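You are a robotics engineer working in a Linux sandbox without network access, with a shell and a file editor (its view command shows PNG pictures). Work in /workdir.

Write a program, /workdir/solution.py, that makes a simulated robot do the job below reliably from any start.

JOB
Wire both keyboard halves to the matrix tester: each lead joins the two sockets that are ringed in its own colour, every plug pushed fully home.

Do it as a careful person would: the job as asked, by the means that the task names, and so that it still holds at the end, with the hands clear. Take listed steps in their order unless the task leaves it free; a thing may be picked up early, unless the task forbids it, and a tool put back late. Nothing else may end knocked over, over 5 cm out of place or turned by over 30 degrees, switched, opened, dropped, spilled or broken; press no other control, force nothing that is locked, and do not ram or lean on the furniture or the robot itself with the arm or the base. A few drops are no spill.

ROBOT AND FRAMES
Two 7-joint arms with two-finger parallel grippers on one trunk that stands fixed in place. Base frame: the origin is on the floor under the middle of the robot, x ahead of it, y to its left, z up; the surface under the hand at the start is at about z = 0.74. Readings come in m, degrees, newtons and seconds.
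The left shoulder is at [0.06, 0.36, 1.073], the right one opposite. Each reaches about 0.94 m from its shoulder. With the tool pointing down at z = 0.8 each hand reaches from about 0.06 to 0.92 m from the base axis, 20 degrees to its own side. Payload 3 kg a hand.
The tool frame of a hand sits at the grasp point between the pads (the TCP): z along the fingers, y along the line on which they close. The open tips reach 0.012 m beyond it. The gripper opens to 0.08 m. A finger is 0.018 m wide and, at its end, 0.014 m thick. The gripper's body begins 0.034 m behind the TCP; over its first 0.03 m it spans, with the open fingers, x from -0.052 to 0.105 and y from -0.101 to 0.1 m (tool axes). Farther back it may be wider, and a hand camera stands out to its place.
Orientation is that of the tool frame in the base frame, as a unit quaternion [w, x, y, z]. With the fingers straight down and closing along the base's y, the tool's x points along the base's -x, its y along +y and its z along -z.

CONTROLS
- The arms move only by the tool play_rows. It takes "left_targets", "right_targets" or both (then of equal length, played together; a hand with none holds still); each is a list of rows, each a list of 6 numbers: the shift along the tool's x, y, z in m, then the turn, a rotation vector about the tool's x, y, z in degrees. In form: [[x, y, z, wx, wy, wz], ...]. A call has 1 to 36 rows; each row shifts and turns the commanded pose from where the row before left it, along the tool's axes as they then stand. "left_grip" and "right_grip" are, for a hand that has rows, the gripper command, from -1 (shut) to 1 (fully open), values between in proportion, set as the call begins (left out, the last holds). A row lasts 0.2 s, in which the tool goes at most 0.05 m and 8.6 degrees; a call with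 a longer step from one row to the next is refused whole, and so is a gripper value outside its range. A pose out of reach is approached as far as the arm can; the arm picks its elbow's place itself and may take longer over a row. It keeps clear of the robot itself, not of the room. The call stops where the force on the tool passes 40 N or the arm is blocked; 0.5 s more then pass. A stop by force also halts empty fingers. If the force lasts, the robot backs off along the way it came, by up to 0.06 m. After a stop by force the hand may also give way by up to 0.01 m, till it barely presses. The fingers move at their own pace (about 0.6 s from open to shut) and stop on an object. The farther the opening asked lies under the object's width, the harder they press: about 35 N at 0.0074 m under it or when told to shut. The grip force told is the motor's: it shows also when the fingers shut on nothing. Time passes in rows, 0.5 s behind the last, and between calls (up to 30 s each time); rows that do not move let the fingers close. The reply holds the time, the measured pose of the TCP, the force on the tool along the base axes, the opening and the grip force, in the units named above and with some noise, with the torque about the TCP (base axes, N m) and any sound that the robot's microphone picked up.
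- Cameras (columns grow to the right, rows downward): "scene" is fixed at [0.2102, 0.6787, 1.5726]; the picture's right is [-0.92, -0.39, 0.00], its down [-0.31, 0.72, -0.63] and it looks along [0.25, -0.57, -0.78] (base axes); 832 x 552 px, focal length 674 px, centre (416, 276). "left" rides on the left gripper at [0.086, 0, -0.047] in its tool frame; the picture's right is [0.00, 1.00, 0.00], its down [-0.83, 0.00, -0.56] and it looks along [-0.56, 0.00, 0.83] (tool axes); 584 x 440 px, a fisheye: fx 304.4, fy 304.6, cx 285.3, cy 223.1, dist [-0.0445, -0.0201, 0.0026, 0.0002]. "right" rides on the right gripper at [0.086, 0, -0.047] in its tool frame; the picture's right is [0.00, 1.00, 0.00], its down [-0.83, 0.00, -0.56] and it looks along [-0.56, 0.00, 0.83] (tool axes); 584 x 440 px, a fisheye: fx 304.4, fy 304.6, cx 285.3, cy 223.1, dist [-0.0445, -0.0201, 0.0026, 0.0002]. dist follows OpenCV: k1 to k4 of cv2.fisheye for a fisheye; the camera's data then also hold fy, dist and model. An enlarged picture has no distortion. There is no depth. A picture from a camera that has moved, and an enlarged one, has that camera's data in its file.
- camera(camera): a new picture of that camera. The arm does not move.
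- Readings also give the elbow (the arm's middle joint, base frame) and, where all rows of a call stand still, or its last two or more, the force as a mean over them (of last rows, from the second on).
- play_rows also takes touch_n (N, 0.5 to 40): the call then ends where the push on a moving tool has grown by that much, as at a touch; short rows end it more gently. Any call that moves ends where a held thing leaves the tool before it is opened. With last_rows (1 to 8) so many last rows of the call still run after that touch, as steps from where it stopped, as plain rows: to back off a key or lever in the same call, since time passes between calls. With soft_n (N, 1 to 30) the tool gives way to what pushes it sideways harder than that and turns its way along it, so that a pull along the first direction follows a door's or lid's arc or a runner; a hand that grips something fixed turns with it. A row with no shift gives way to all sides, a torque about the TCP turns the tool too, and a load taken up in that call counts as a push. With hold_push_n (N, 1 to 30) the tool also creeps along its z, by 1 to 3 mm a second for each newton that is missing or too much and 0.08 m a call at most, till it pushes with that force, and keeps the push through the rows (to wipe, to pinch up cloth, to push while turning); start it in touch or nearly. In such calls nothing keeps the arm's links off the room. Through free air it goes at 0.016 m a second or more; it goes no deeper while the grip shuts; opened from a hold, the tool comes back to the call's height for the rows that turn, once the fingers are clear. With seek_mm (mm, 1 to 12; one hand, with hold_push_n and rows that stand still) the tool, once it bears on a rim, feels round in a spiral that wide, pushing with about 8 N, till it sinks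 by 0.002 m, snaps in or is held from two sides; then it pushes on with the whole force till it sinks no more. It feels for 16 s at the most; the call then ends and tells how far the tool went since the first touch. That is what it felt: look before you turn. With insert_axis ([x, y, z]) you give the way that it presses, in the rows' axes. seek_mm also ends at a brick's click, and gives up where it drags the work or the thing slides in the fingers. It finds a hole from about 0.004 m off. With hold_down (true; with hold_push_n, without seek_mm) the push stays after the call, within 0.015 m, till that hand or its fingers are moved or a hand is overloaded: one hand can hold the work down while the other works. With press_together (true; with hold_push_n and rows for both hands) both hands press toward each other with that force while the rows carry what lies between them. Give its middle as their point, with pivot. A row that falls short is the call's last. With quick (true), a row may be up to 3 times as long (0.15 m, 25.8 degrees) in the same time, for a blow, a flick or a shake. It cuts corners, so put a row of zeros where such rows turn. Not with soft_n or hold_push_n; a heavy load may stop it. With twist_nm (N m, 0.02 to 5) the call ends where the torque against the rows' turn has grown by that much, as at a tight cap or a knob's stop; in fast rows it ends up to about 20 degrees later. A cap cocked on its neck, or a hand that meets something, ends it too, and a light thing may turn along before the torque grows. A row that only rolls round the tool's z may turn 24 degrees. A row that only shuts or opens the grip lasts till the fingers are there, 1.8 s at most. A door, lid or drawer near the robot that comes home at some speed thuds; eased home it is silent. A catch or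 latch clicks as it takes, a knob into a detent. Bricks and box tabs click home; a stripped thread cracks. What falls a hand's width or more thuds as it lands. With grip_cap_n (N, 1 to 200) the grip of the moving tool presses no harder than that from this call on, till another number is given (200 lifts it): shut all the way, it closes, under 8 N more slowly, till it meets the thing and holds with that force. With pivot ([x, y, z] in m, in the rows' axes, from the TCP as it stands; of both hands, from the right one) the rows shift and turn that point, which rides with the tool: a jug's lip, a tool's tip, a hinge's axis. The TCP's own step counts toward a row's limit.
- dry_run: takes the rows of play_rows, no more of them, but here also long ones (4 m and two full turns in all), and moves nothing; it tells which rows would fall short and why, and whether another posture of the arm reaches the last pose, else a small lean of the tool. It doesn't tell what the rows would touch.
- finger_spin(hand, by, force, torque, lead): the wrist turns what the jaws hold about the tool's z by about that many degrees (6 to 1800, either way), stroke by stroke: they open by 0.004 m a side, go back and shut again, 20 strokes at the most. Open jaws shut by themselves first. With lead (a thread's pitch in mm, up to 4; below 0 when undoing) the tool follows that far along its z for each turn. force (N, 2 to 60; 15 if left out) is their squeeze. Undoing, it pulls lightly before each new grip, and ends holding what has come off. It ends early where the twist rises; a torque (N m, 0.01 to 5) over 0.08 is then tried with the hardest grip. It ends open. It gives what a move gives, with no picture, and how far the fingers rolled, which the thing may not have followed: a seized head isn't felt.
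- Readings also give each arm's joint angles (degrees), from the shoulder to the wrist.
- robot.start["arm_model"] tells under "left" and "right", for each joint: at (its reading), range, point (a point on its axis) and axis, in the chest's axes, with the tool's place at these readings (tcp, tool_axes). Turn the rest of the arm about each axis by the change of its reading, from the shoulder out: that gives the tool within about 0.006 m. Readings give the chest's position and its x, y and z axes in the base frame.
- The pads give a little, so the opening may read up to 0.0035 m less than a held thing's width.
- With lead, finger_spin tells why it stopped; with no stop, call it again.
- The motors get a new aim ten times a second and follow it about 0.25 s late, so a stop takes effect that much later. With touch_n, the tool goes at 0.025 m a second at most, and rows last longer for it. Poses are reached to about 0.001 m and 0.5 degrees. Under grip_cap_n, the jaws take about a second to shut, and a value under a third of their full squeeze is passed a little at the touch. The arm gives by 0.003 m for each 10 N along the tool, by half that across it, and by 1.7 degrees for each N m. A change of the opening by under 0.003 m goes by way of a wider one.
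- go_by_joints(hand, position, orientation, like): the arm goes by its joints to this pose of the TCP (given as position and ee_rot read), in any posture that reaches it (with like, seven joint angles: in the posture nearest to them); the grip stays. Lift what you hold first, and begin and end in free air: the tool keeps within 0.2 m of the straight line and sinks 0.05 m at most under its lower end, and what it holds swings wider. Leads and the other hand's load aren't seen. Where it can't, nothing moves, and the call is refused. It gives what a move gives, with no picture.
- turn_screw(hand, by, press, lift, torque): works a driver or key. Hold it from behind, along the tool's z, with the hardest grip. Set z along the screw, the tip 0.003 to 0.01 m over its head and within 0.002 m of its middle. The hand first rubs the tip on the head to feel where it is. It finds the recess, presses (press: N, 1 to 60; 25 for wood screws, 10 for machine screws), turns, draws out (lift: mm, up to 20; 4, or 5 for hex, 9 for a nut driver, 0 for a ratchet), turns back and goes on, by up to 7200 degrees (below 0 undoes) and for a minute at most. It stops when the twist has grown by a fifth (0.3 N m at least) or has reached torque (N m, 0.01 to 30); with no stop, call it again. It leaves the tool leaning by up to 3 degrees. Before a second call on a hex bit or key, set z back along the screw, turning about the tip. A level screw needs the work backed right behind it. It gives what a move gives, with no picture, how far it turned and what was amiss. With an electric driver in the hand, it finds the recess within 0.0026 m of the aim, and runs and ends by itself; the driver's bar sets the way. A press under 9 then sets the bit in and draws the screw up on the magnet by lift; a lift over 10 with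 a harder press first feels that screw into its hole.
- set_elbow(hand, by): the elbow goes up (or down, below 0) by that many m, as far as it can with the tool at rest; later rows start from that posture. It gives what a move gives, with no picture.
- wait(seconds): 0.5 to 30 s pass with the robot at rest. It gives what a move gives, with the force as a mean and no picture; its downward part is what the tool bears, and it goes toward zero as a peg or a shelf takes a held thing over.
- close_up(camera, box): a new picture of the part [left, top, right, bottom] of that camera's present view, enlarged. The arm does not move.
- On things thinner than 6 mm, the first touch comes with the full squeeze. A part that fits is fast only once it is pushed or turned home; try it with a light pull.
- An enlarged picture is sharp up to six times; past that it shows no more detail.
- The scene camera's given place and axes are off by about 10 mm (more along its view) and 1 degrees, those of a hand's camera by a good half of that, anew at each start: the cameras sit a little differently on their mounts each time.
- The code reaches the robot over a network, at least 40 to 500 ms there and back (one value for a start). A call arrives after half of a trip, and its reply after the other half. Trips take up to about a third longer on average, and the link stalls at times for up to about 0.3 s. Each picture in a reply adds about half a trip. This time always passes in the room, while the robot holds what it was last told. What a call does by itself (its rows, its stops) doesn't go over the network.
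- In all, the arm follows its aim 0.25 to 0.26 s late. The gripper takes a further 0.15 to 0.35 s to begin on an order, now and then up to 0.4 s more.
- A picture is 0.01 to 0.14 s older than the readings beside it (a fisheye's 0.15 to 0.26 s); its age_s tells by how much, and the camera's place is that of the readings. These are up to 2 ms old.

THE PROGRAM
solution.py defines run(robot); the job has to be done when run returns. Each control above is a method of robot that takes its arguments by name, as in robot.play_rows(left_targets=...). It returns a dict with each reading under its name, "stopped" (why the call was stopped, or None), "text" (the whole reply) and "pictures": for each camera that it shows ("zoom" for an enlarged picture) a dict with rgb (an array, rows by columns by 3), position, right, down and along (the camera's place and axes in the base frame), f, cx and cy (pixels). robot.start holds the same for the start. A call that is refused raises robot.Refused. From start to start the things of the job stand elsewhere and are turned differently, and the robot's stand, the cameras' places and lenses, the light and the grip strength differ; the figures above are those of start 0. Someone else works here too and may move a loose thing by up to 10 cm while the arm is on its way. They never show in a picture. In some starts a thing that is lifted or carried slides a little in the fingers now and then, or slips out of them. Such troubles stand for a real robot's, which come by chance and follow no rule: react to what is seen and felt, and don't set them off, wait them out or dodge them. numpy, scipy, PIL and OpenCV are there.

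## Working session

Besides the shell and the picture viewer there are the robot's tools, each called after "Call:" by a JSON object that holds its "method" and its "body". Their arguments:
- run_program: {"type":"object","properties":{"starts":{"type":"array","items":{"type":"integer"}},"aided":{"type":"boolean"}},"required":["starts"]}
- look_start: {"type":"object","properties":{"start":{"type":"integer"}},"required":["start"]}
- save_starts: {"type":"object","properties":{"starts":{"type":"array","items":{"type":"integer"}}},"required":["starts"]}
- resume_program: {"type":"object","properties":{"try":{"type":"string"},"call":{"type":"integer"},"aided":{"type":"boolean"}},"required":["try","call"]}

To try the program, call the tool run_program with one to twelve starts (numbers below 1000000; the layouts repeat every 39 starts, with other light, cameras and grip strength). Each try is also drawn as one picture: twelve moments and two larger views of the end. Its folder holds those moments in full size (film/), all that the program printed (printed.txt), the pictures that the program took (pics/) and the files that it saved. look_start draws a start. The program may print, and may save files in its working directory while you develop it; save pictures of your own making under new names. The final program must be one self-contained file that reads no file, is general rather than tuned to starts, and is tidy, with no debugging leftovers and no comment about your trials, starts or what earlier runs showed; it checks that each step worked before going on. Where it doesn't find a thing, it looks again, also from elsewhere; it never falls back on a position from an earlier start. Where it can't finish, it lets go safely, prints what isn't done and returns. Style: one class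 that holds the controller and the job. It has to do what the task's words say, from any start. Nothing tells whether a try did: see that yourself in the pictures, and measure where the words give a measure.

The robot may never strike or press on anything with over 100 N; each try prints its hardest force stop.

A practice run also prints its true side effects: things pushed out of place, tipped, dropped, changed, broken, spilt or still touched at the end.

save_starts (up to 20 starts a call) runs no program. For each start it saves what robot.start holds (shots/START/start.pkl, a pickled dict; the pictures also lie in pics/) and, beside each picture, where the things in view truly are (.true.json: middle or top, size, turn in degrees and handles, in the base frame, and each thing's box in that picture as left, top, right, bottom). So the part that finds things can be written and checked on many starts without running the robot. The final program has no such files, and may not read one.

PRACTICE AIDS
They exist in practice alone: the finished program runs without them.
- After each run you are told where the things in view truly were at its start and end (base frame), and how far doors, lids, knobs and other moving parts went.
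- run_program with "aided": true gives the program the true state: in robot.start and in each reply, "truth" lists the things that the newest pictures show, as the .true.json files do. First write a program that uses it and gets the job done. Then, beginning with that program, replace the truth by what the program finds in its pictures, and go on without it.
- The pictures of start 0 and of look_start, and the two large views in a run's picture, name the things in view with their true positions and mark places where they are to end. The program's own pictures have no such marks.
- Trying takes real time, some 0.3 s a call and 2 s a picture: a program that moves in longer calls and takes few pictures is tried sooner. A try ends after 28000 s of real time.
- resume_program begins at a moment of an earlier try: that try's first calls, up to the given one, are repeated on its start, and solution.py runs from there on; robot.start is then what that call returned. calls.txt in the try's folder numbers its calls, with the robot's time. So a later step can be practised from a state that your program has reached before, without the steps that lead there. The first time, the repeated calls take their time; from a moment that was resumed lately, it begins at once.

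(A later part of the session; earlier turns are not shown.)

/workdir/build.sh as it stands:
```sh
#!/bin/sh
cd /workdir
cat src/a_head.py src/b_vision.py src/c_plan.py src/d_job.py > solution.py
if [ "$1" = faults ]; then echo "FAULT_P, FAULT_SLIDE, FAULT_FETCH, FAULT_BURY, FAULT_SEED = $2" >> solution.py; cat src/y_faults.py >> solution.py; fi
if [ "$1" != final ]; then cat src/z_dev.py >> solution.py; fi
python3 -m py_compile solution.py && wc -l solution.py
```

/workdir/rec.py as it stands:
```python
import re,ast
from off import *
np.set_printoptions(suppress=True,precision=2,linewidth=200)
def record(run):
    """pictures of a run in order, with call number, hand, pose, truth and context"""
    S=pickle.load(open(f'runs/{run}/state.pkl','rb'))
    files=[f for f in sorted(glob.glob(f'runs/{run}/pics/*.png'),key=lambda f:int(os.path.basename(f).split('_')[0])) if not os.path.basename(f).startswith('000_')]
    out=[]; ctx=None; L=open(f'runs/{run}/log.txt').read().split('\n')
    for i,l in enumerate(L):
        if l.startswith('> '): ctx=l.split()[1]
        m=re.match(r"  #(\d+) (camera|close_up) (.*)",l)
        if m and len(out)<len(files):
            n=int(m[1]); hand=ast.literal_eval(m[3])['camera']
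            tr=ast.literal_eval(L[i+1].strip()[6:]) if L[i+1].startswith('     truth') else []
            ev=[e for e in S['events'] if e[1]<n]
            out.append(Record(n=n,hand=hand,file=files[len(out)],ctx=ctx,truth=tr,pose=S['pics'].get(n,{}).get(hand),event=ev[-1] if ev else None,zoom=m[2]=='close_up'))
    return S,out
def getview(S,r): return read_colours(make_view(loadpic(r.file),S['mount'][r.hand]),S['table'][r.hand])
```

Call:
{"method": "run_program", "body": {"starts": [429,432,435,438,441,444,447,449,450,452,454,456]}}

```text
start 429: the program ran to its end; ended at 910 s after 590 calls; force stops 0; side effects: none; picture: runs/023_start429/film.png
truly, at the start (base frame, m): red lead middle [0.518, 0.162, 0.743]; red plug middle [0.514, -0.013, 0.746], turned -2.0 degrees; red plug middle [0.523, 0.337, 0.746], turned -2.0 degrees; orange lead middle [0.41, 0.226, 0.743]; orange plug middle [0.43, 0.052, 0.746], turned 6.0 degrees; orange plug middle [0.39, 0.4, 0.746], turned 6.0 degrees; yellow lead middle [0.633, 0.187, 0.743]; yellow plug middle [0.65, 0.013, 0.746], turned 5.0 degrees; yellow plug middle [0.617, 0.361, 0.746], turned 5.0 degrees; green lead middle [0.579, 0.19, 0.743]; green plug middle [0.594, 0.016, 0.746], turned 2.0 degrees; green plug middle [0.563, 0.364, 0.746], turned 5.0 degrees; blue lead middle [0.57, -0.359, 0.743]; blue plug middle [0.606, -0.188, 0.746], turned -12.0 degrees; blue plug middle [0.533, -0.531, 0.746], turned -12.0 degrees; purple lead middle [0.421, -0.221, 0.743]
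truly, at the end (base frame, m): red lead middle [0.575, 0.161, 0.758]; red plug middle [0.662, 0.23, 0.778], turned -104.0 degrees; red plug middle [0.662, 0.08, 0.778], turned 90.0 degrees; orange lead middle [0.587, 0.153, 0.767]; orange plug middle [0.662, 0.266, 0.778], turned -171.0 degrees; orange plug middle [0.662, 0.044, 0.778], turned -147.0 degrees; yellow lead middle [0.576, 0.088, 0.757]; yellow plug middle [0.662, 0.158, 0.778], turned 111.0 degrees; yellow plug middle [0.662, 0.008, 0.778], turned -70.0 degrees; green lead middle [0.589, 0.079, 0.764]; green plug middle [0.662, 0.194, 0.778], turned 90.0 degrees; green plug middle [0.662, -0.028, 0.778], turned 24.0 degrees; blue lead middle [0.591, -0.186, 0.757]; blue plug middle [0.662, -0.072, 0.778], turned -90.0 degrees; blue plug middle [0.662, -0.294, 0.778], turned 149.0 degrees; purple lead middle [0.575, -0.179, 0.759]
All eight leads are wired.

start 432: the program ran to its end; ended at 1059 s after 577 calls; force stops 0; side effects: none; picture: runs/023_start432/film.png
truly, at the start (base frame, m): red lead middle [0.509, 0.299, 0.743]; red plug middle [0.51, 0.124, 0.746], turned -1.0 degrees; red plug middle [0.509, 0.474, 0.746], turned 0.0 degrees; orange lead middle [0.331, 0.349, 0.743]; orange plug middle [0.32, 0.175, 0.746], turned -4.0 degrees; orange plug middle [0.341, 0.524, 0.746], turned -4.0 degrees; yellow lead middle [0.439, 0.275, 0.743]; yellow plug middle [0.443, 0.1, 0.746], turned 1.0 degrees; yellow plug middle [0.436, 0.45, 0.746], turned 1.0 degrees; green lead middle [0.295, 0.206, 0.743]; green plug middle [0.287, 0.031, 0.746], turned -3.0 degrees; green plug middle [0.303, 0.381, 0.746], turned -3.0 degrees; blue lead middle [0.522, -0.157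, 0.743]; blue plug middle [0.503, 0.017, 0.746], turned 6.0 degrees; blue plug middle [0.541, -0.331, 0.746], turned 6.0 degrees; purple lead middle [0.349, -0.255, 0.744]
truly, at the end (base frame, m): red lead middle [0.476, 0.261, 0.757]; red plug middle [0.562, 0.18, 0.778], turned -90.0 degrees; red plug middle [0.562, 0.33, 0.778], turned -131.0 degrees; orange lead middle [0.488, 0.254, 0.765]; orange plug middle [0.562, 0.366, 0.778], turned -102.0 degrees; orange plug middle [0.562, 0.144, 0.778], turned 52.0 degrees; yellow lead middle [0.475, 0.186, 0.757]; yellow plug middle [0.562, 0.258, 0.778], turned 97.0 degrees; yellow plug middle [0.562, 0.108, 0.778], turned 94.0 degrees; green lead middle [0.487, 0.182, 0.768]; green plug middle [0.562, 0.294, 0.778], turned 43.0 degrees; green plug middle [0.562, 0.072, 0.778], turned 86.0 degrees; blue lead middle [0.492, -0.084, 0.756]; blue plug middle [0.562, 0.028, 0.778], turned 89.0 degrees; blue plug middle [0.562, -0.194, 0.778], turned -3.0 degrees; purple lead middle [0.475, -0.077, 0.759]
All eight leads are wired.

start 435: the program ran to its end; ended at 1024 s after 595 calls; force stops 0; side effects: none; picture: runs/023_start435/film.png
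truly, at the start (base frame, m): red lead middle [0.517, 0.232, 0.743]; red plug middle [0.533, 0.057, 0.746], turned 5.0 degrees; red plug middle [0.5, 0.406, 0.746], turned 5.0 degrees; orange lead middle [0.441, 0.298, 0.743]; orange plug middle [0.409, 0.125, 0.746], turned -15.0 degrees; orange plug middle [0.458, 0.471, 0.746], turned -4.0 degrees; yellow lead middle [0.611, 0.162, 0.743]; yellow plug middle [0.609, -0.013, 0.746], turned -1.0 degrees; yellow plug middle [0.614, 0.337, 0.746], turned -1.0 degrees; green lead middle [0.436, 0.116, 0.743]; green plug middle [0.381, -0.051, 0.746], turned 174.0 degrees; green plug middle [0.488, 0.283, 0.746], turned -19.0 degrees; blue lead middle [0.539, -0.148, 0.743]; blue plug middle [0.564, 0.022, 0.746], turned -4.0 degrees; blue plug middle [0.54, -0.317, 0.746], turned 15.0 degrees; purple lead middle [0.407, -0.139, 0.742]
truly, at the end (base frame, m): red lead middle [0.576, 0.211, 0.756]; red plug middle [0.662, 0.13, 0.778], turned -90.0 degrees; red plug middle [0.662, 0.28, 0.778], turned -39.0 degrees; orange lead middle [0.588, 0.204, 0.763]; orange plug middle [0.662, 0.316, 0.778], turned 95.0 degrees; orange plug middle [0.662, 0.094, 0.778], turned 71.0 degrees; yellow lead middle [0.575, 0.137, 0.758]; yellow plug middle [0.662, 0.058, 0.778], turned 115.0 degrees; yellow plug middle [0.662, 0.208, 0.778], turned -18.0 degrees; green lead middle [0.587, 0.132, 0.767]; green plug middle [0.662, 0.022, 0.778], turned 109.0 degrees; green plug middle [0.662, 0.244, 0.778], turned -80.0 degrees; blue lead middle [0.592, -0.133, 0.756]; blue plug middle [0.662, -0.244, 0.778], turned 30.0 degrees; blue plug middle [0.662, -0.022, 0.778], turned 145.0 degrees; purple lead middle [0.575, -0.127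, 0.759]
All eight leads are wired.

start 438: the program ran to its end; ended at 869 s after 577 calls; force stops 0; side effects: none; picture: runs/023_start438/film.png
truly, at the start (base frame, m): red lead middle [0.563, 0.204, 0.743]; red plug middle [0.554, 0.029, 0.746], turned -3.0 degrees; red plug middle [0.571, 0.379, 0.746], turned -3.0 degrees; orange lead middle [0.444, 0.198, 0.743]; orange plug middle [0.457, 0.024, 0.746], turned 4.0 degrees; orange plug middle [0.43, 0.373, 0.746], turned 4.0 degrees; yellow lead middle [0.635, 0.126, 0.743]; yellow plug middle [0.618, -0.048, 0.746], turned -7.0 degrees; yellow plug middle [0.639, 0.301, 0.746], turned 1.0 degrees; green lead middle [0.506, 0.263, 0.743]; green plug middle [0.505, 0.088, 0.746], turned 3.0 degrees; green plug middle [0.508, 0.438, 0.746], turned -1.0 degrees; blue lead middle [0.628, -0.276, 0.743]; blue plug middle [0.585, -0.107, 0.746], turned 14.0 degrees; blue plug middle [0.671, -0.446, 0.746], turned 14.0 degrees; purple lead middle [0.483, -0.295, 0.744]
truly, at the end (base frame, m): red lead middle [0.626, 0.211, 0.757]; red plug middle [0.712, 0.13, 0.778], turned -90.0 degrees; red plug middle [0.712, 0.28, 0.778], turned -123.0 degrees; orange lead middle [0.638, 0.204, 0.765]; orange plug middle [0.712, 0.094, 0.778], turned -158.0 degrees; orange plug middle [0.712, 0.316, 0.778], turned -74.0 degrees; yellow lead middle [0.625, 0.139, 0.758]; yellow plug middle [0.712, 0.058, 0.778], turned -90.0 degrees; yellow plug middle [0.712, 0.208, 0.778], turned 88.0 degrees; green lead middle [0.638, 0.132, 0.766]; green plug middle [0.712, 0.244, 0.778], turned 97.0 degrees; green plug middle [0.712, 0.022, 0.778], turned 90.0 degrees; blue lead middle [0.641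, -0.134, 0.758]; blue plug middle [0.712, -0.022, 0.778], turned -106.0 degrees; blue plug middle [0.712, -0.244, 0.778], turned -33.0 degrees; purple lead middle [0.625, -0.126, 0.76]
All eight leads are wired.

start 441: the program ran to its end; ended at 945 s after 597 calls; force stops 0; side effects: none; picture: runs/023_start441/film.png
truly, at the start (base frame, m): red lead middle [0.603, 0.187, 0.743]; red plug middle [0.597, 0.012, 0.746], turned -2.0 degrees; red plug middle [0.609, 0.362, 0.746], turned -2.0 degrees; orange lead middle [0.428, 0.251, 0.743]; orange plug middle [0.407, 0.077, 0.746], turned -11.0 degrees; orange plug middle [0.433, 0.426, 0.746], turned 1.0 degrees; yellow lead middle [0.541, 0.161, 0.743]; yellow plug middle [0.521, -0.013, 0.746], turned -7.0 degrees; yellow plug middle [0.56, 0.335, 0.746], turned -7.0 degrees; green lead middle [0.462, 0.159, 0.743]; green plug middle [0.423, -0.012, 0.746], turned -13.0 degrees; green plug middle [0.502, 0.329, 0.746], turned -13.0 degrees; blue lead middle [0.567, -0.374, 0.743]; blue plug middle [0.512, -0.208, 0.746], turned 18.0 degrees; blue plug middle [0.623, -0.54, 0.746], turned 18.0 degrees; purple lead middle [0.448, -0.376, 0.743]
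truly, at the end (base frame, m): red lead middle [0.576, 0.16, 0.757]; red plug middle [0.662, 0.08, 0.778], turned -90.0 degrees; red plug middle [0.662, 0.23, 0.778], turned -125.0 degrees; orange lead middle [0.587, 0.154, 0.765]; orange plug middle [0.662, 0.266, 0.778], turned 93.0 degrees; orange plug middle [0.662, 0.044, 0.778], turned -4.0 degrees; yellow lead middle [0.575, 0.086, 0.757]; yellow plug middle [0.662, 0.158, 0.778], turned 90.0 degrees; yellow plug middle [0.662, 0.008, 0.778], turned 80.0 degrees; green lead middle [0.588, 0.079, 0.764]; green plug middle [0.662, -0.028, 0.778], turned -96.0 degrees; green plug middle [0.662, 0.194, 0.778], turned -90.0 degrees; blue lead middle [0.59, -0.186, 0.759]; blue plug middle [0.662, -0.072, 0.778], turned -90.0 degrees; blue plug middle [0.662, -0.294, 0.778], turned 93.0 degrees; purple lead middle [0.574, -0.181, 0.76]
All eight leads are wired.

start 444: the program ran to its end; ended at 1052 s after 578 calls; force stops 0; side effects: none; picture: runs/023_start444/film.png
truly, at the start (base frame, m): red lead middle [0.484, 0.174, 0.743]; red plug middle [0.477, -0.001, 0.746], turned -3.0 degrees; red plug middle [0.492, 0.349, 0.746], turned -3.0 degrees; orange lead middle [0.233, 0.172, 0.743]; orange plug middle [0.235, -0.003, 0.746], turned 0.0 degrees; orange plug middle [0.23, 0.347, 0.746], turned 0.0 degrees; yellow lead middle [0.427, 0.205, 0.743]; yellow plug middle [0.44, 0.03, 0.746], turned 4.0 degrees; yellow plug middle [0.415, 0.379, 0.746], turned 4.0 degrees; green lead middle [0.287, 0.25, 0.743]; green plug middle [0.321, 0.079, 0.746], turned 12.0 degrees; green plug middle [0.252, 0.422, 0.746], turned 11.0 degrees; blue lead middle [0.483, -0.313, 0.743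]; blue plug middle [0.478, -0.138, 0.746], turned 1.0 degrees; blue plug middle [0.487, -0.488, 0.746], turned 1.0 degrees; purple lead middle [0.257, -0.267, 0.743]
truly, at the end (base frame, m): red lead middle [0.425, 0.211, 0.757]; red plug middle [0.512, 0.28, 0.778], turned 97.0 degrees; red plug middle [0.512, 0.13, 0.778], turned 90.0 degrees; orange lead middle [0.437, 0.204, 0.766]; orange plug middle [0.512, 0.316, 0.778], turned -121.0 degrees; orange plug middle [0.512, 0.094, 0.778], turned -106.0 degrees; yellow lead middle [0.425, 0.129, 0.758]; yellow plug middle [0.512, 0.208, 0.778], turned 90.0 degrees; yellow plug middle [0.512, 0.058, 0.778], turned 17.0 degrees; green lead middle [0.437, 0.134, 0.765]; green plug middle [0.512, 0.244, 0.778], turned 129.0 degrees; green plug middle [0.512, 0.022, 0.778], turned 74.0 degrees; blue lead middle [0.44, -0.136, 0.757]; blue plug middle [0.512, -0.022, 0.778], turned -89.0 degrees; blue plug middle [0.512, -0.244, 0.778], turned 175.0 degrees; purple lead middle [0.424, -0.129, 0.76]
All eight leads are wired.

start 447: the program ran to its end; ended at 909 s after 573 calls; force stops 0; side effects: none; picture: runs/023_start447/film.png
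truly, at the start (base frame, m): red lead middle [0.573, 0.235, 0.743]; red plug middle [0.586, 0.061, 0.746], turned 4.0 degrees; red plug middle [0.561, 0.41, 0.746], turned 4.0 degrees; orange lead middle [0.512, 0.343, 0.743]; orange plug middle [0.549, 0.172, 0.746], turned 12.0 degrees; orange plug middle [0.474, 0.514, 0.746], turned 12.0 degrees; yellow lead middle [0.675, 0.25, 0.743]; yellow plug middle [0.68, 0.075, 0.746], turned 0.0 degrees; yellow plug middle [0.67, 0.425, 0.746], turned 1.0 degrees; green lead middle [0.471, 0.214, 0.743]; green plug middle [0.447, 0.041, 0.746], turned -8.0 degrees; green plug middle [0.496, 0.387, 0.746], turned -8.0 degrees; blue lead middle [0.623, -0.323, 0.743]; blue plug middle [0.583, -0.153, 0.746], turned 13.0 degrees; blue plug middle [0.662, -0.493, 0.746], turned 13.0 degrees; purple lead middle [0.464, -0.207, 0.743]
truly, at the end (base frame, m): red lead middle [0.626, 0.211, 0.757]; red plug middle [0.712, 0.13, 0.778], turned -91.0 degrees; red plug middle [0.712, 0.28, 0.778], turned 78.0 degrees; orange lead middle [0.638, 0.204, 0.764]; orange plug middle [0.712, 0.316, 0.778], turned 101.0 degrees; orange plug middle [0.712, 0.094, 0.778], turned 78.0 degrees; yellow lead middle [0.625, 0.138, 0.758]; yellow plug middle [0.712, 0.058, 0.778], turned -90.0 degrees; yellow plug middle [0.712, 0.208, 0.778], turned -88.0 degrees; green lead middle [0.637, 0.132, 0.768]; green plug middle [0.712, 0.244, 0.778], turned 106.0 degrees; green plug middle [0.712, 0.022, 0.778], turned -86.0 degrees; blue lead middle [0.64, -0.136, 0.758]; blue plug middle [0.712, -0.244, 0.778], turned -36.0 degrees; blue plug middle [0.712, -0.022, 0.778], turned 90.0 degrees; purple lead middle [0.625, -0.129, 0.759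]
All eight leads are wired.

start 449: the program ran to its end; ended at 926 s after 570 calls; force stops 0; side effects: none; picture: runs/023_start449/film.png
truly, at the start (base frame, m): red lead middle [0.583, 0.269, 0.743]; red plug middle [0.592, 0.1, 0.746], turned -13.0 degrees; red plug middle [0.577, 0.436, 0.746], turned -16.0 degrees; orange lead middle [0.445, 0.23, 0.743]; orange plug middle [0.462, 0.055, 0.746], turned 5.0 degrees; orange plug middle [0.427, 0.404, 0.746], turned 5.0 degrees; yellow lead middle [0.585, 0.203, 0.744]; yellow plug middle [0.556, 0.03, 0.746], turned -7.0 degrees; yellow plug middle [0.61, 0.376, 0.746], turned -6.0 degrees; green lead middle [0.495, 0.275, 0.743]; green plug middle [0.495, 0.1, 0.746], turned 0.0 degrees; green plug middle [0.495, 0.45, 0.746], turned 0.0 degrees; blue lead middle [0.604, -0.298, 0.743]; blue plug middle [0.577, -0.125, 0.746], turned 8.0 degrees; blue plug middle [0.63, -0.471, 0.746], turned 8.0 degrees; purple lead middle [0.43, -0.126, 0.743]
truly, at the end (base frame, m): red lead middle [0.626, 0.211, 0.757]; red plug middle [0.712, 0.13, 0.778], turned -90.0 degrees; red plug middle [0.712, 0.28, 0.778], turned 155.0 degrees; orange lead middle [0.638, 0.203, 0.765]; orange plug middle [0.712, 0.316, 0.778], turned 10.0 degrees; orange plug middle [0.712, 0.094, 0.778], turned 25.0 degrees; yellow lead middle [0.625, 0.138, 0.758]; yellow plug middle [0.712, 0.058, 0.778], turned -92.0 degrees; yellow plug middle [0.712, 0.208, 0.778], turned 52.0 degrees; green lead middle [0.637, 0.132, 0.766]; green plug middle [0.712, 0.244, 0.778], turned 33.0 degrees; green plug middle [0.712, 0.022, 0.778], turned 101.0 degrees; blue lead middle [0.641, -0.134, 0.757]; blue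 plug middle [0.712, -0.022, 0.778], turned 14.0 degrees; blue plug middle [0.712, -0.244, 0.778], turned -93.0 degrees; purple lead middle [0.625, -0.126, 0.759]
All eight leads are wired.

start 450: the program ran to its end; ended at 900 s after 583 calls; force stops 0; side effects: none; picture: runs/023_start450/film.png
truly, at the start (base frame, m): red lead middle [0.414, 0.157, 0.743]; red plug middle [0.478, -0.006, 0.746], turned 22.0 degrees; red plug middle [0.337, 0.314, 0.746], turned -52.0 degrees; orange lead middle [0.276, 0.249, 0.743]; orange plug middle [0.271, 0.074, 0.746], turned -3.0 degrees; orange plug middle [0.282, 0.424, 0.746], turned -2.0 degrees; yellow lead middle [0.371, 0.249, 0.743]; yellow plug middle [0.39, 0.075, 0.746], turned 5.0 degrees; yellow plug middle [0.353, 0.423, 0.746], turned 7.0 degrees; green lead middle [0.306, 0.201, 0.743]; green plug middle [0.302, 0.026, 0.746], turned -2.0 degrees; green plug middle [0.31, 0.376, 0.746], turned -2.0 degrees; blue lead middle [0.464, -0.307, 0.743]; blue plug middle [0.511, -0.143, 0.746], turned -36.0 degrees; blue plug middle [0.403, -0.468, 0.746], turned -15.0 degrees; purple lead middle [0.319, -0.149, 0.743]
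truly, at the end (base frame, m): red lead middle [0.426, 0.213, 0.757]; red plug middle [0.512, 0.13, 0.778], turned -90.0 degrees; red plug middle [0.512, 0.28, 0.778], turned 143.0 degrees; orange lead middle [0.437, 0.201, 0.767]; orange plug middle [0.512, 0.094, 0.778], turned 115.0 degrees; orange plug middle [0.512, 0.316, 0.778], turned -90.0 degrees; yellow lead middle [0.426, 0.136, 0.757]; yellow plug middle [0.512, 0.058, 0.778], turned -92.0 degrees; yellow plug middle [0.512, 0.208, 0.778], turned -90.0 degrees; green lead middle [0.437, 0.133, 0.767]; green plug middle [0.512, 0.244, 0.778], turned -115.0 degrees; green plug middle [0.512, 0.022, 0.778], turned 115.0 degrees; blue lead middle [0.438, -0.136, 0.765]; blue plug middle [0.512, -0.022, 0.778], turned -90.0 degrees; blue plug middle [0.512, -0.244, 0.778], turned -97.0 degrees; purple lead middle [0.426, -0.132, 0.757]
All eight leads are wired.

start 452: the program ran to its end; ended at 1053 s after 609 calls; force stops 0; side effects: none; picture: runs/023_start452/film.png
truly, at the start (base frame, m): red lead middle [0.418, 0.309, 0.744]; red plug middle [0.369, 0.141, 0.746], turned -10.0 degrees; red plug middle [0.485, 0.47, 0.746], turned -123.0 degrees; orange lead middle [0.294, 0.366, 0.743]; orange plug middle [0.283, 0.191, 0.746], turned -4.0 degrees; orange plug middle [0.304, 0.54, 0.746], turned -4.0 degrees; yellow lead middle [0.464, 0.316, 0.743]; yellow plug middle [0.492, 0.144, 0.746], turned 8.0 degrees; yellow plug middle [0.433, 0.488, 0.746], turned 6.0 degrees; green lead middle [0.237, 0.153, 0.743]; green plug middle [0.24, -0.022, 0.746], turned 1.0 degrees; green plug middle [0.235, 0.327, 0.746], turned 1.0 degrees; blue lead middle [0.356,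 -0.201, 0.743]; blue plug middle [0.365, -0.026, 0.746], turned -3.0 degrees; blue plug middle [0.347, -0.376, 0.746], turned -3.0 degrees; purple lead middle [0.285, -0.271, 0.743]
truly, at the end (base frame, m): red lead middle [0.426, 0.261, 0.757]; red plug middle [0.512, 0.18, 0.778], turned -90.0 degrees; red plug middle [0.512, 0.33, 0.778], turned 108.0 degrees; orange lead middle [0.437, 0.254, 0.766]; orange plug middle [0.512, 0.366, 0.778], turned 66.0 degrees; orange plug middle [0.512, 0.144, 0.778], turned 139.0 degrees; yellow lead middle [0.425, 0.19, 0.758]; yellow plug middle [0.512, 0.108, 0.778], turned -90.0 degrees; yellow plug middle [0.512, 0.258, 0.778], turned -136.0 degrees; green lead middle [0.437, 0.182, 0.767]; green plug middle [0.512, 0.294, 0.778], turned -86.0 degrees; green plug middle [0.512, 0.072, 0.778], turned 112.0 degrees; blue lead middle [0.441, -0.085, 0.757]; blue plug middle [0.512, -0.194, 0.778], turned -35.0 degrees; blue plug middle [0.512, 0.028, 0.778], turned 98.0 degrees; purple lead middle [0.425, -0.077, 0.759]
All eight leads are wired.

start 454: the program ran to its end; ended at 850 s after 602 calls; force stops 0; side effects: none; picture: runs/023_start454/film.png
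truly, at the start (base frame, m): red lead middle [0.408, 0.247, 0.743]; red plug middle [0.413, 0.072, 0.746], turned 1.0 degrees; red plug middle [0.402, 0.422, 0.746], turned 1.0 degrees; orange lead middle [0.304, 0.322, 0.743]; orange plug middle [0.293, 0.148, 0.746], turned -4.0 degrees; orange plug middle [0.315, 0.497, 0.746], turned -4.0 degrees; yellow lead middle [0.457, 0.32, 0.743]; yellow plug middle [0.48, 0.147, 0.746], turned 7.0 degrees; yellow plug middle [0.435, 0.494, 0.746], turned 7.0 degrees; green lead middle [0.35, 0.256, 0.743]; green plug middle [0.336, 0.082, 0.746], turned -5.0 degrees; green plug middle [0.365, 0.431, 0.746], turned -5.0 degrees; blue lead middle [0.412, -0.22, 0.743]; blue plug middle [0.42, -0.045, 0.746], turned -3.0 degrees; blue plug middle [0.405, -0.395, 0.746], turned -3.0 degrees; purple lead middle [0.347, -0.272, 0.743]
truly, at the end (base frame, m): red lead middle [0.476, 0.261, 0.757]; red plug middle [0.562, 0.33, 0.778], turned 107.0 degrees; red plug middle [0.562, 0.18, 0.778], turned 90.0 degrees; orange lead middle [0.488, 0.254, 0.766]; orange plug middle [0.562, 0.366, 0.778], turned 126.0 degrees; orange plug middle [0.562, 0.144, 0.778], turned 76.0 degrees; yellow lead middle [0.475, 0.189, 0.757]; yellow plug middle [0.562, 0.108, 0.778], turned -91.0 degrees; yellow plug middle [0.562, 0.258, 0.778], turned -46.0 degrees; green lead middle [0.487, 0.182, 0.766]; green plug middle [0.562, 0.294, 0.778], turned -132.0 degrees; green plug middle [0.562, 0.072, 0.778], turned 75.0 degrees; blue lead middle [0.488, -0.084, 0.763]; blue plug middle [0.562, -0.194, 0.778], turned 77.0 degrees; blue plug middle [0.562, 0.028, 0.778], turned -53.0 degrees; purple lead middle [0.476, -0.077, 0.756]
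All eight leads are wired.

start 456: the program ran to its end; ended at 847 s after 578 calls; force stops 0; side effects: none; picture: runs/023_start456/film.png
truly, at the start (base frame, m): red lead middle [0.367, 0.197, 0.743]; red plug middle [0.367, 0.022, 0.746], turned -1.0 degrees; red plug middle [0.368, 0.372, 0.746], turned -1.0 degrees; orange lead middle [0.285, 0.194, 0.743]; orange plug middle [0.288, 0.019, 0.746], turned 1.0 degrees; orange plug middle [0.282, 0.369, 0.746], turned 1.0 degrees; yellow lead middle [0.49, 0.249, 0.743]; yellow plug middle [0.434, 0.083, 0.746], turned -17.0 degrees; yellow plug middle [0.547, 0.414, 0.746], turned -19.0 degrees; green lead middle [0.316, 0.263, 0.743]; green plug middle [0.302, 0.088, 0.746], turned -1.0 degrees; green plug middle [0.33, 0.437, 0.746], turned -5.0 degrees; blue lead middle [0.418, -0.31, 0.743]; blue plug middle [0.364, -0.143, 0.746], turned 18.0 degrees; blue plug middle [0.472, -0.476, 0.746], turned 18.0 degrees; purple lead middle [0.253, -0.24, 0.743]
truly, at the end (base frame, m): red lead middle [0.426, 0.212, 0.757]; red plug middle [0.512, 0.28, 0.778], turned 93.0 degrees; red plug middle [0.512, 0.13, 0.778], turned 90.0 degrees; orange lead middle [0.437, 0.201, 0.767]; orange plug middle [0.512, 0.094, 0.778], turned -80.0 degrees; orange plug middle [0.512, 0.316, 0.778], turned -90.0 degrees; yellow lead middle [0.426, 0.137, 0.756]; yellow plug middle [0.512, 0.058, 0.778], turned 91.0 degrees; yellow plug middle [0.512, 0.208, 0.778], turned 4.0 degrees; green lead middle [0.437, 0.133, 0.767]; green plug middle [0.512, 0.244, 0.778], turned 87.0 degrees; green plug middle [0.512, 0.022, 0.778], turned 91.0 degrees; blue lead middle [0.44, -0.137, 0.759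]; blue plug middle [0.512, -0.244, 0.778], turned 26.0 degrees; blue plug middle [0.512, -0.022, 0.778], turned 90.0 degrees; purple lead middle [0.424, -0.129, 0.76]
All eight leads are wired.
```

```bash
cd /workdir; python3 summ.py 023 | cut -c1-300; cat t52.py | head -30; cp -r src src_v6
```

```text
023_start429 (0.67,-0.05) t=910 n=590 ey-0.405#315 tk 23 tries 1111111111211111 held>=0.83 gap -0.2..0.6/16
023_start432 (0.57,0.05) t=1059 n=577 ey-0.378#517 tk 19 tries 1111211111111111 held>=0.78 gap -0.2..1.2/16
023_start435 (0.67,-0.00) t=1024 n=595 ey-0.378#464 tk 24 tries ok held>=0.77 gap -0.4..0.2/16 rake_out#114
023_start438 (0.72,-0.00) t=868 n=577 ey-0.374#454 tk 9 tries 1111111111121111 held>=0.78 gap -0.6..0.4/16
023_start441 (0.67,-0.05) t=945 n=597 ey-0.385#366 tk 23 tries ok held>=0.67 gap -0.6..1.0/32 press_again#549
023_start444 (0.52,-0.00) t=1052 n=578 ey-0.410#513 tk 25 tries ok held>=0.81 gap -0.2..0.4/16
023_start447 (0.72,-0.00) t=909 n=573 ey-0.373#446 tk 21 tries ok held>=0.84 gap -0.4..0.6/16
023_start449 (0.72,-0.00) t=926 n=570 ey-0.372#447 tk 14 tries ok held>=0.76 gap -0.2..0.8/16 STOP:pick#381
023_start450 (0.52,-0.00) t=900 n=583 ey-0.431#447 tk 29 tries ok held>=0.74 gap -0.6..0.8/16 rake_out#48 STOP:pick#450
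023_start452 (0.52,0.05) t=1052 n=609 ey-0.405#544 tk 29 tries ok held>=0.77 gap -0.4..0.8/16
023_start454 (0.57,0.05) t=850 n=602 ey-0.391#453 tk 24 tries ok held>=0.83 gap -0.8..0.8/32 press_again#561
023_start456 (0.52,0.00) t=847 n=578 ey-0.401#510 tk 24 tries ok held>=0.71 gap -0.6..0.4/16
from rec import *
S,R=record(sys.argv[1])
I=[r for r in R if r.ctx=='inspect'][-2:]
sv=[r for r in R if r.ctx=='survey' and r.hand=='right'][-1]
ims=[cv2.imread(r.file) for r in I]
ims=[cv2.resize(i,(700,int(700*i.shape[0]/i.shape[1]))) for i in ims]
cv2.imwrite('view/a.png',np.hstack(ims))
```

View /workdir/runs/023_start450/film.png

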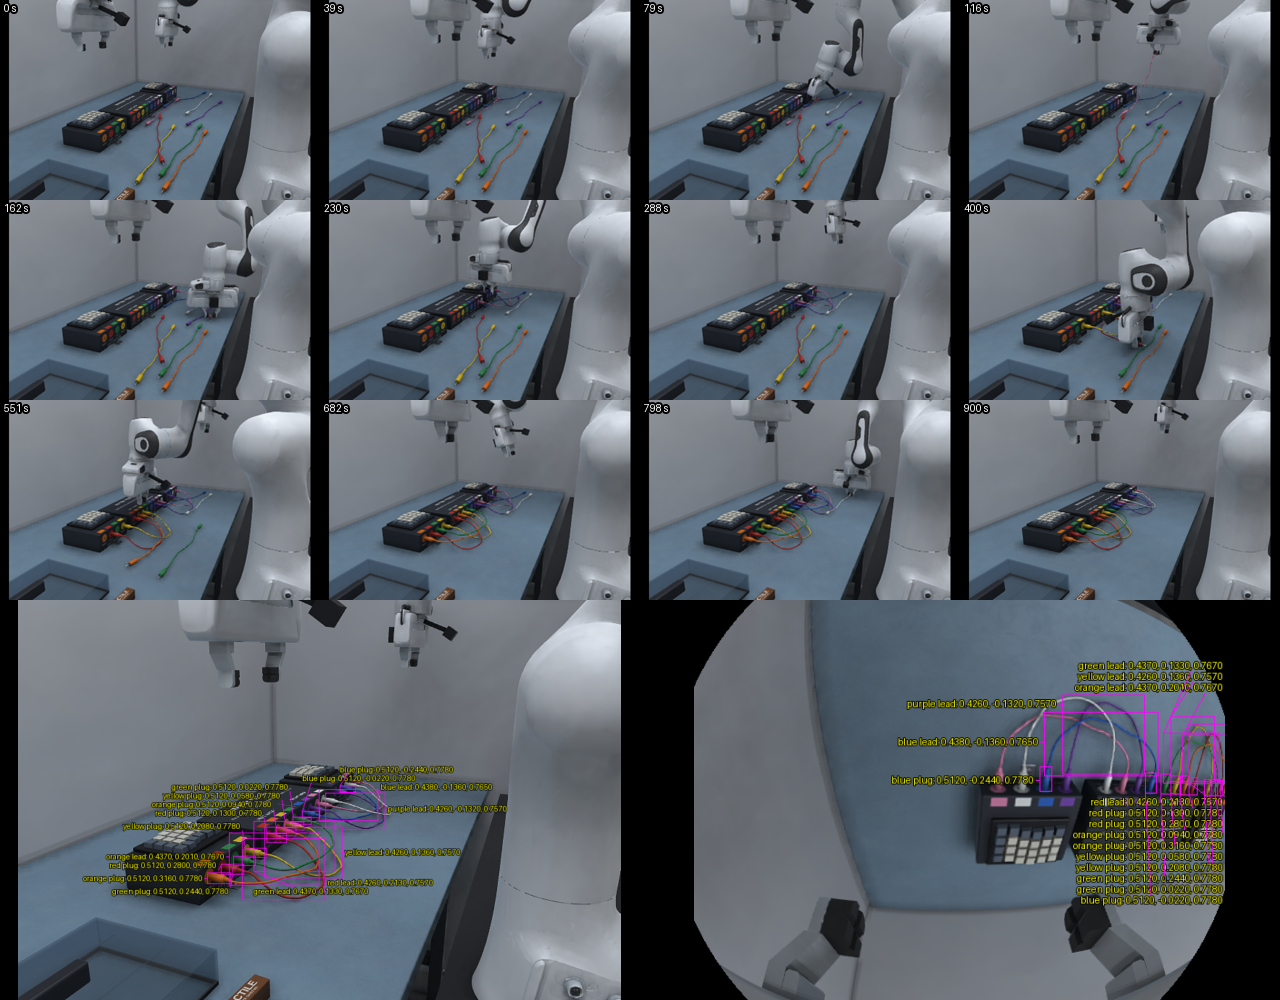

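```bash
cd /workdir; grep -h "STOP" runs/023_start449/log.txt runs/023_start450/log.txt | grep -v "changed by as much" | cut -c1-330; echo; grep -h "seat_gap" runs/023_start432/log.txt | awk '{printf "%.1f ", $3*1000}'; echo;  grep -h "seat_gap" runs/023_start441/log.txt | awk '{printf "%.1f ", $3*1000}'; echo; grep -n -B3 -A8 "#381 " runs/023_start449/log.txt | cut -c1-170; grep -n -B3 -A8 "#450 " runs/023_start450/log.txt | cut -c1-170; python3 t52.py 023_start432
```

```text
  #381 t=624/905 r 1 rows (0.6382 -0.3899 0.7542 -92.6 0.1 0.1) err [-0.6  0.1 -1.4] F [0.4, -0.8, 0.1] w 0.0113 j3=9,38,-10,80 ey=-0.338  ap_n=6 grip=-1 STOP row 1 (right hand): the held thing left the tool; the commanded pose is now the measured  
  #450 t=699/1078 r 1 rows (0.4037 -0.4629 0.7529 -105.7 -0.3 -0.2) err [ 0.5 -0.3 -1. ] F [-0.4, -0.7, -0.3] w 0.0118 j3=-24,20,2,103 ey=-0.431  ap_n=6 grip=-1 STOP row 1 (right hand): the held thing left the tool; the commanded pose is now the measured  

-0.2 -0.2 0.6 0.6 0.6 0.4 1.2 0.8 0.0 -0.2 -0.2 0.0 0.2 0.6 0.4 0.2 
-0.4 0.0 1.0 0.2 -0.4 -0.2 0.4 0.0 -0.4 -0.4 -0.6 -0.6 -0.2 0.4 -0.2 -0.4 -0.6 -0.2 0.8 0.2 0.0 -0.2 0.4 0.0 -0.2 0.0 -0.2 -0.2 0.0 0.6 0.2 0.0 
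500-  #378 t=619/900 r 15 rows (0.6381 -0.3909 0.7644 -92.4 -0.2 -0.2) err [  0.3  -1.5 -75.6] F [0.0, -0.1, -0.1] w 0.0191 j3=8,36,-11,79 ey=-0.338  ch_n=6  
501-  #379 t=620/901 r 4 rows (0.6382 -0.3898 0.7561 -92.6 0.1 0.1) err [-0.2  0.4 -9.6] F [0.2, -0.4, 0.4] w 0.0191 j3=9,37,-10,80 ey=-0.336  ch_n=3  
502-  #380 t=622/902 r 3 rows (0.6382 -0.3899 0.7540 -92.6 0.1 0.1) err [-0.4 -0.3 -4. ] F [0.3, -1.4, -0.5] w 0.0191 j3=9,38,-10,80 ey=-0.335  ch_n=3  
503:  #381 t=624/905 r 1 rows (0.6382 -0.3899 0.7542 -92.6 0.1 0.1) err [-0.6  0.1 -1.4] F [0.4, -0.8, 0.1] w 0.0113 j3=9,38,-10,80 ey=-0.338  ap_n=6 grip=-1 STOP row 1 (
504-  #382 t=625/906 r 1 rows (0.6382 -0.3899 0.7542 -92.6 0.1 0.1) err [0. 0. 0.] F [-0.4, -1.2, -0.4] w 0.0109 j3=9,38,-10,80 ey=-0.338  ap_n=2e+02 grip=-1  
505-> carry {hand=right u=-0.093 colour=pink} {cost=0 point=(0.5999 -0.4212 0.7459) tail=(0.5961 -0.3693 0.7459) yaw=77.82}
506-  #383 t=626/908 r 2 rows (0.6382 -0.3902 0.7664 -92.6 0.1 0.1) err [ 0.  -0.3 12.2] F [0.6, -0.3, 0.2] w 0.0109 j3=9,36,-11,80 ey=-0.339   
507-  #384 t=628/912 r 4 rows (0.6365 -0.3905 0.8394 -67.4 0.3 0.0) err [-1.7 -0.6 73.2] F [0.6, -0.3, 0.4] w 0.0109 j3=6,26,-9,60 ey=-0.350   
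508-  #385 t=630/917 r 7 rows (0.6079 -0.3899 0.9896 -67.6 0.3 0.0) err [-30.3   0.  149.6] F [-0.1, -0.2, 0.5] w 0.0109 j3=8,6,-11,64 ey=-0.357   
509-  #386 t=632/923 r 7 rows (0.5811 -0.3898 1.1395 -67.6 0.3 0.0) err [-28.8   0.  149.5] F [0.2, 0.2, -1.7] w 0.0109 j3=8,-7,-11,66 ey=-0.370   
510-  #387 t=634/928 r 7 rows (0.5930 -0.3742 1.1402 -19.5 0.1 0.0) err [11.4 15.5  0.2] F [0.0, 0.3, -0.3] w 0.011 j3=10,-5,-11,19 ey=-0.368   
511-  #388 go_by_joints {} [ -2.  -5.   1. 114.  -1.  71.  19.] [ -1.  -5.  -0. 114.  -0.  71.  17.] [-0.4 -0.1 -0.1] 635.5 None None
593-  #447 t=694/1074 r 15 rows (0.4044 -0.4629 0.7649 -105.2 0.1 0.1) err [  1.4  -0.7 -74.8] F [0.7, -0.2, 0.1] w 0.0195 j3=-24,17,3,102 ey=-0.431  ch_n=6  
594-  #448 t=695/1075 r 5 rows (0.4045 -0.4617 0.7565 -105.7 0.1 0.1) err [ 0.5  0.7 -8.9] F [0.5, -0.1, 0.4] w 0.0195 j3=-22,19,1,103 ey=-0.425  ch_n=3  
595-  #449 t=697/1076 r 4 rows (0.4038 -0.4627 0.7529 -105.7 -0.3 -0.2) err [ 0.1 -0.8 -4.1] F [0.2, 0.4, 0.2] w 0.0195 j3=-24,20,2,103 ey=-0.431  ch_n=3  
596:  #450 t=699/1078 r 1 rows (0.4037 -0.4629 0.7529 -105.7 -0.3 -0.2) err [ 0.5 -0.3 -1. ] F [-0.4, -0.7, -0.3] w 0.0118 j3=-24,20,2,103 ey=-0.431  ap_n=6 grip=-1 STOP 
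597-  #451 t=700/1080 r 1 rows (0.4037 -0.4629 0.7529 -105.7 -0.3 -0.2) err [0. 0. 0.] F [-0.6, 0.8, 0.2] w 0.0107 j3=-24,20,2,103 ey=-0.431  ap_n=2e+02 grip=-1  
598-> carry {hand=right u=-0.243 colour=blue} {cost=0.4743 point=(0.2938 0.0411 0.7456) tail=(0.3067 -0.0039 0.7456) yaw=-58.24}
599-  #452 t=701/1081 r 2 rows (0.4034 -0.4630 0.7646 -105.8 -0.5 -0.2) err [-0.3 -0.1 11.7] F [0.4, -0.6, -0.5] w 0.0107 j3=-24,17,4,99 ey=-0.426   
600-  #453 t=703/1085 r 4 rows (0.4032 -0.4623 0.8400 -80.6 -0.3 -0.3) err [-0.5  0.6 75.1] F [1.2, -0.1, -0.5] w 0.0107 j3=-38,-1,21,63 ey=-0.380   
601-  #454 go_by_joints {} [ -3.  -1. -14. 163.   2.  18.  63.] [-38.  -1.  21. 163.   1.  18.  63.] [-0.1 -0.3  0.1] 704.6 None None
602-  #455 t=707/1091 r 7 rows (0.3922 -0.4510 0.9899 -80.8 -0.4 -0.2) err [-11.5  11.9 150.2] F [0.3, 0.4, -0.3] w 0.0107 j3=-32,-31,17,56 ey=-0.287   
603-  #456 t=709/1095 r 7 rows (0.3812 -0.4403 1.1400 -80.8 -0.4 -0.2) err [-11.3  11.3 150.3] F [0.7, -0.2, -0.3] w 0.0107 j3=-32,-43,14,57 ey=-0.261   
604-  #457 t=710/1098 r 6 rows (0.3659 -0.3010 1.1392 -73.2 -0.5 -0.3) err [-15.4 139.4  -0.5] F [-0.2, -0.6, 0.6] w 0.0107 j3=-21,-50,24,65 ey=-0.259   
```

View /workdir/view/a.png

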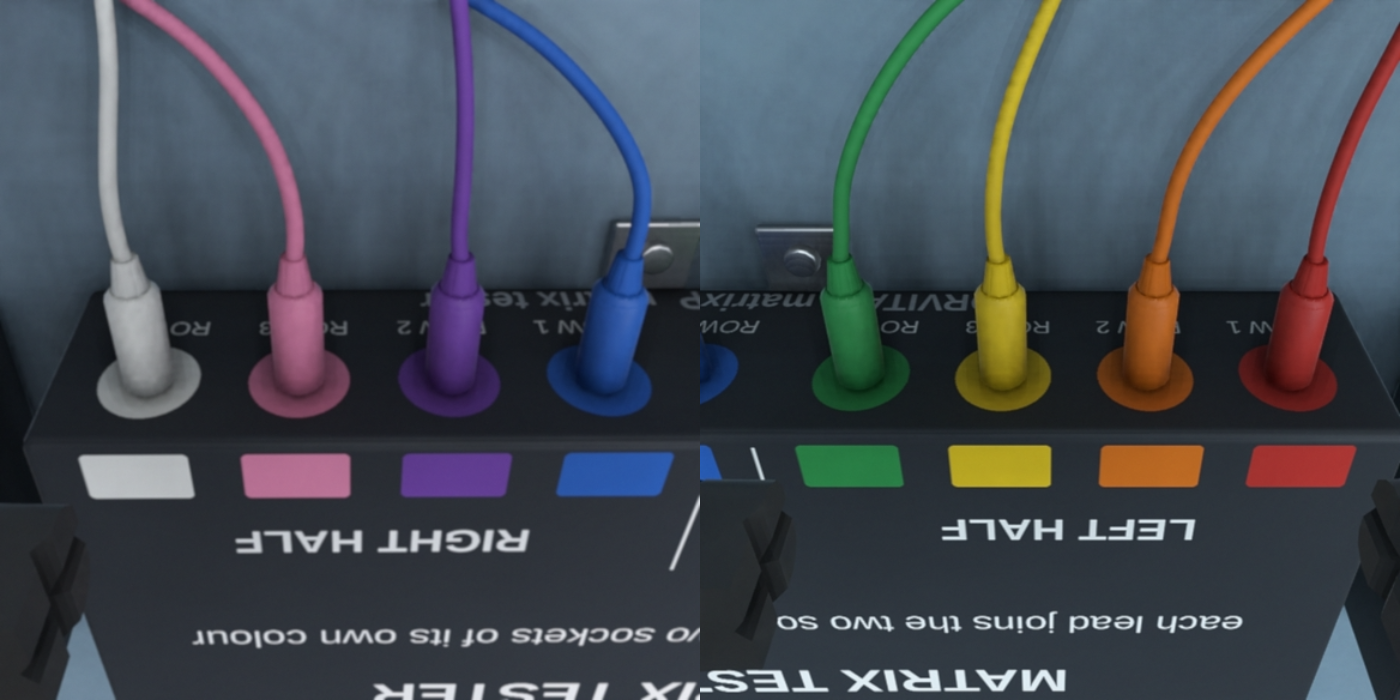

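```bash
cd /workdir; ./build.sh final; awk 'length>100{print FILENAME": "FNR": "length}' solution.py; python3 -m pyflakes solution.py 2>&1 | head; python3 - <<'E'
import ast,re
src=open('/workdir/solution.py').read()
t=ast.parse(src)
names=[]
for n in t.body:
    if isinstance(n,ast.Assign):
        for x in ast.walk(n.targets[0]):
            if isinstance(x,ast.Name): names.append(x.id)
    elif isinstance(n,ast.FunctionDef): names.append(n.name)
    elif isinstance(n,ast.ClassDef):
        names.append(n.name); names+=[m.name for m in n.body if isinstance(m,ast.FunctionDef)]
print([n for n in names if len(re.findall(r'\b%s\b'%n,src))<2])
print([l for l in src.split('\n') if re.search(r'open\(|pickle|truth|log\(|start \d|trial|FAULT|TODO',l)])
print([l for l in src.split('\n') if 'print(' in l])
print([n.name for n in t.body if isinstance(n,ast.ClassDef)])
E
grep -n "#" solution.py | cut -c1-140 | head -50
```

```text
1230 solution.py
python3.13: No module named pyflakes
['__init__', 'run']
['    view.light = np.log(cv2.GaussianBlur(view.rgb, (0, 0), 1) + 15)', '    light = np.log(sample(view, view.rgb, points).max(-1) + 8)', '    light = np.log(view.rgb.max(-1) + 5)']
['            print("Setback:", setback)', '            print(f"No plug for the {hand} side can be taken as it lies.")', '            print("All eight leads are wired.")', '            print("The job is not done.  Leads not wired:",']
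['Setback', 'Wiring']
22:# The robot.
31:# Points on the palm, the block before it, the camera and the fingers, in the tool frame.
40:# The tester and the two fixtures.
49:# The leads.  A plug's nose is the front of its barrel, where the pin begins.
51:# A plug's edges as seen from behind: (distance behind the nose, radius, turn toward the camera).
59:# Their (R, G, B) as multiples of the table's colour, up to brightness.
63:# A plug is home if it stands off by no more than this, and hardly more than its neighbours.
66:# The way of working.
73:# The TCP while a hanging lead is laid down: (distance from where its tail lands, height).
75:# Raking a plug away from the boxes: the fingertips' least and last d, their height and lean.
77:# Looks at the rings: the camera's (bearing, dip, distance) and the tool's (yaw, pitch).
80:# Looks at the table: the camera's (u, d), with u counted toward the hand's own side.
82:# How far ahead of a lying plug the fingers come down, try after try, before they slide onto it.
84:# Where the pin is tried, one place after the other: (aside, up) from the socket's middle.
86:# Parts of a hand camera's picture.
90:# ---------------------------------------------------------------------------- geometry
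135:# ---------------------------------------------------------------------------- cameras
167:# ---------------------------------------------------------------------------- colours
221:# ---------------------------------------------------------------------------- sockets
305:# ---------------------------------------------------------------------------- plugs
469:# ---------------------------------------------------------------------------- planning
647:# ---------------------------------------------------------------------------- the job
670:    # ------------------------------------------------------------------------ moving and seeing
771:    # ------------------------------------------------------------------------ finding the sockets
825:    # ------------------------------------------------------------------------ choosing a plug
894:    # ------------------------------------------------------------------------ picking and carrying
1004:    # ------------------------------------------------------------------------ plugging in
1119:    # ------------------------------------------------------------------------ the whole
```

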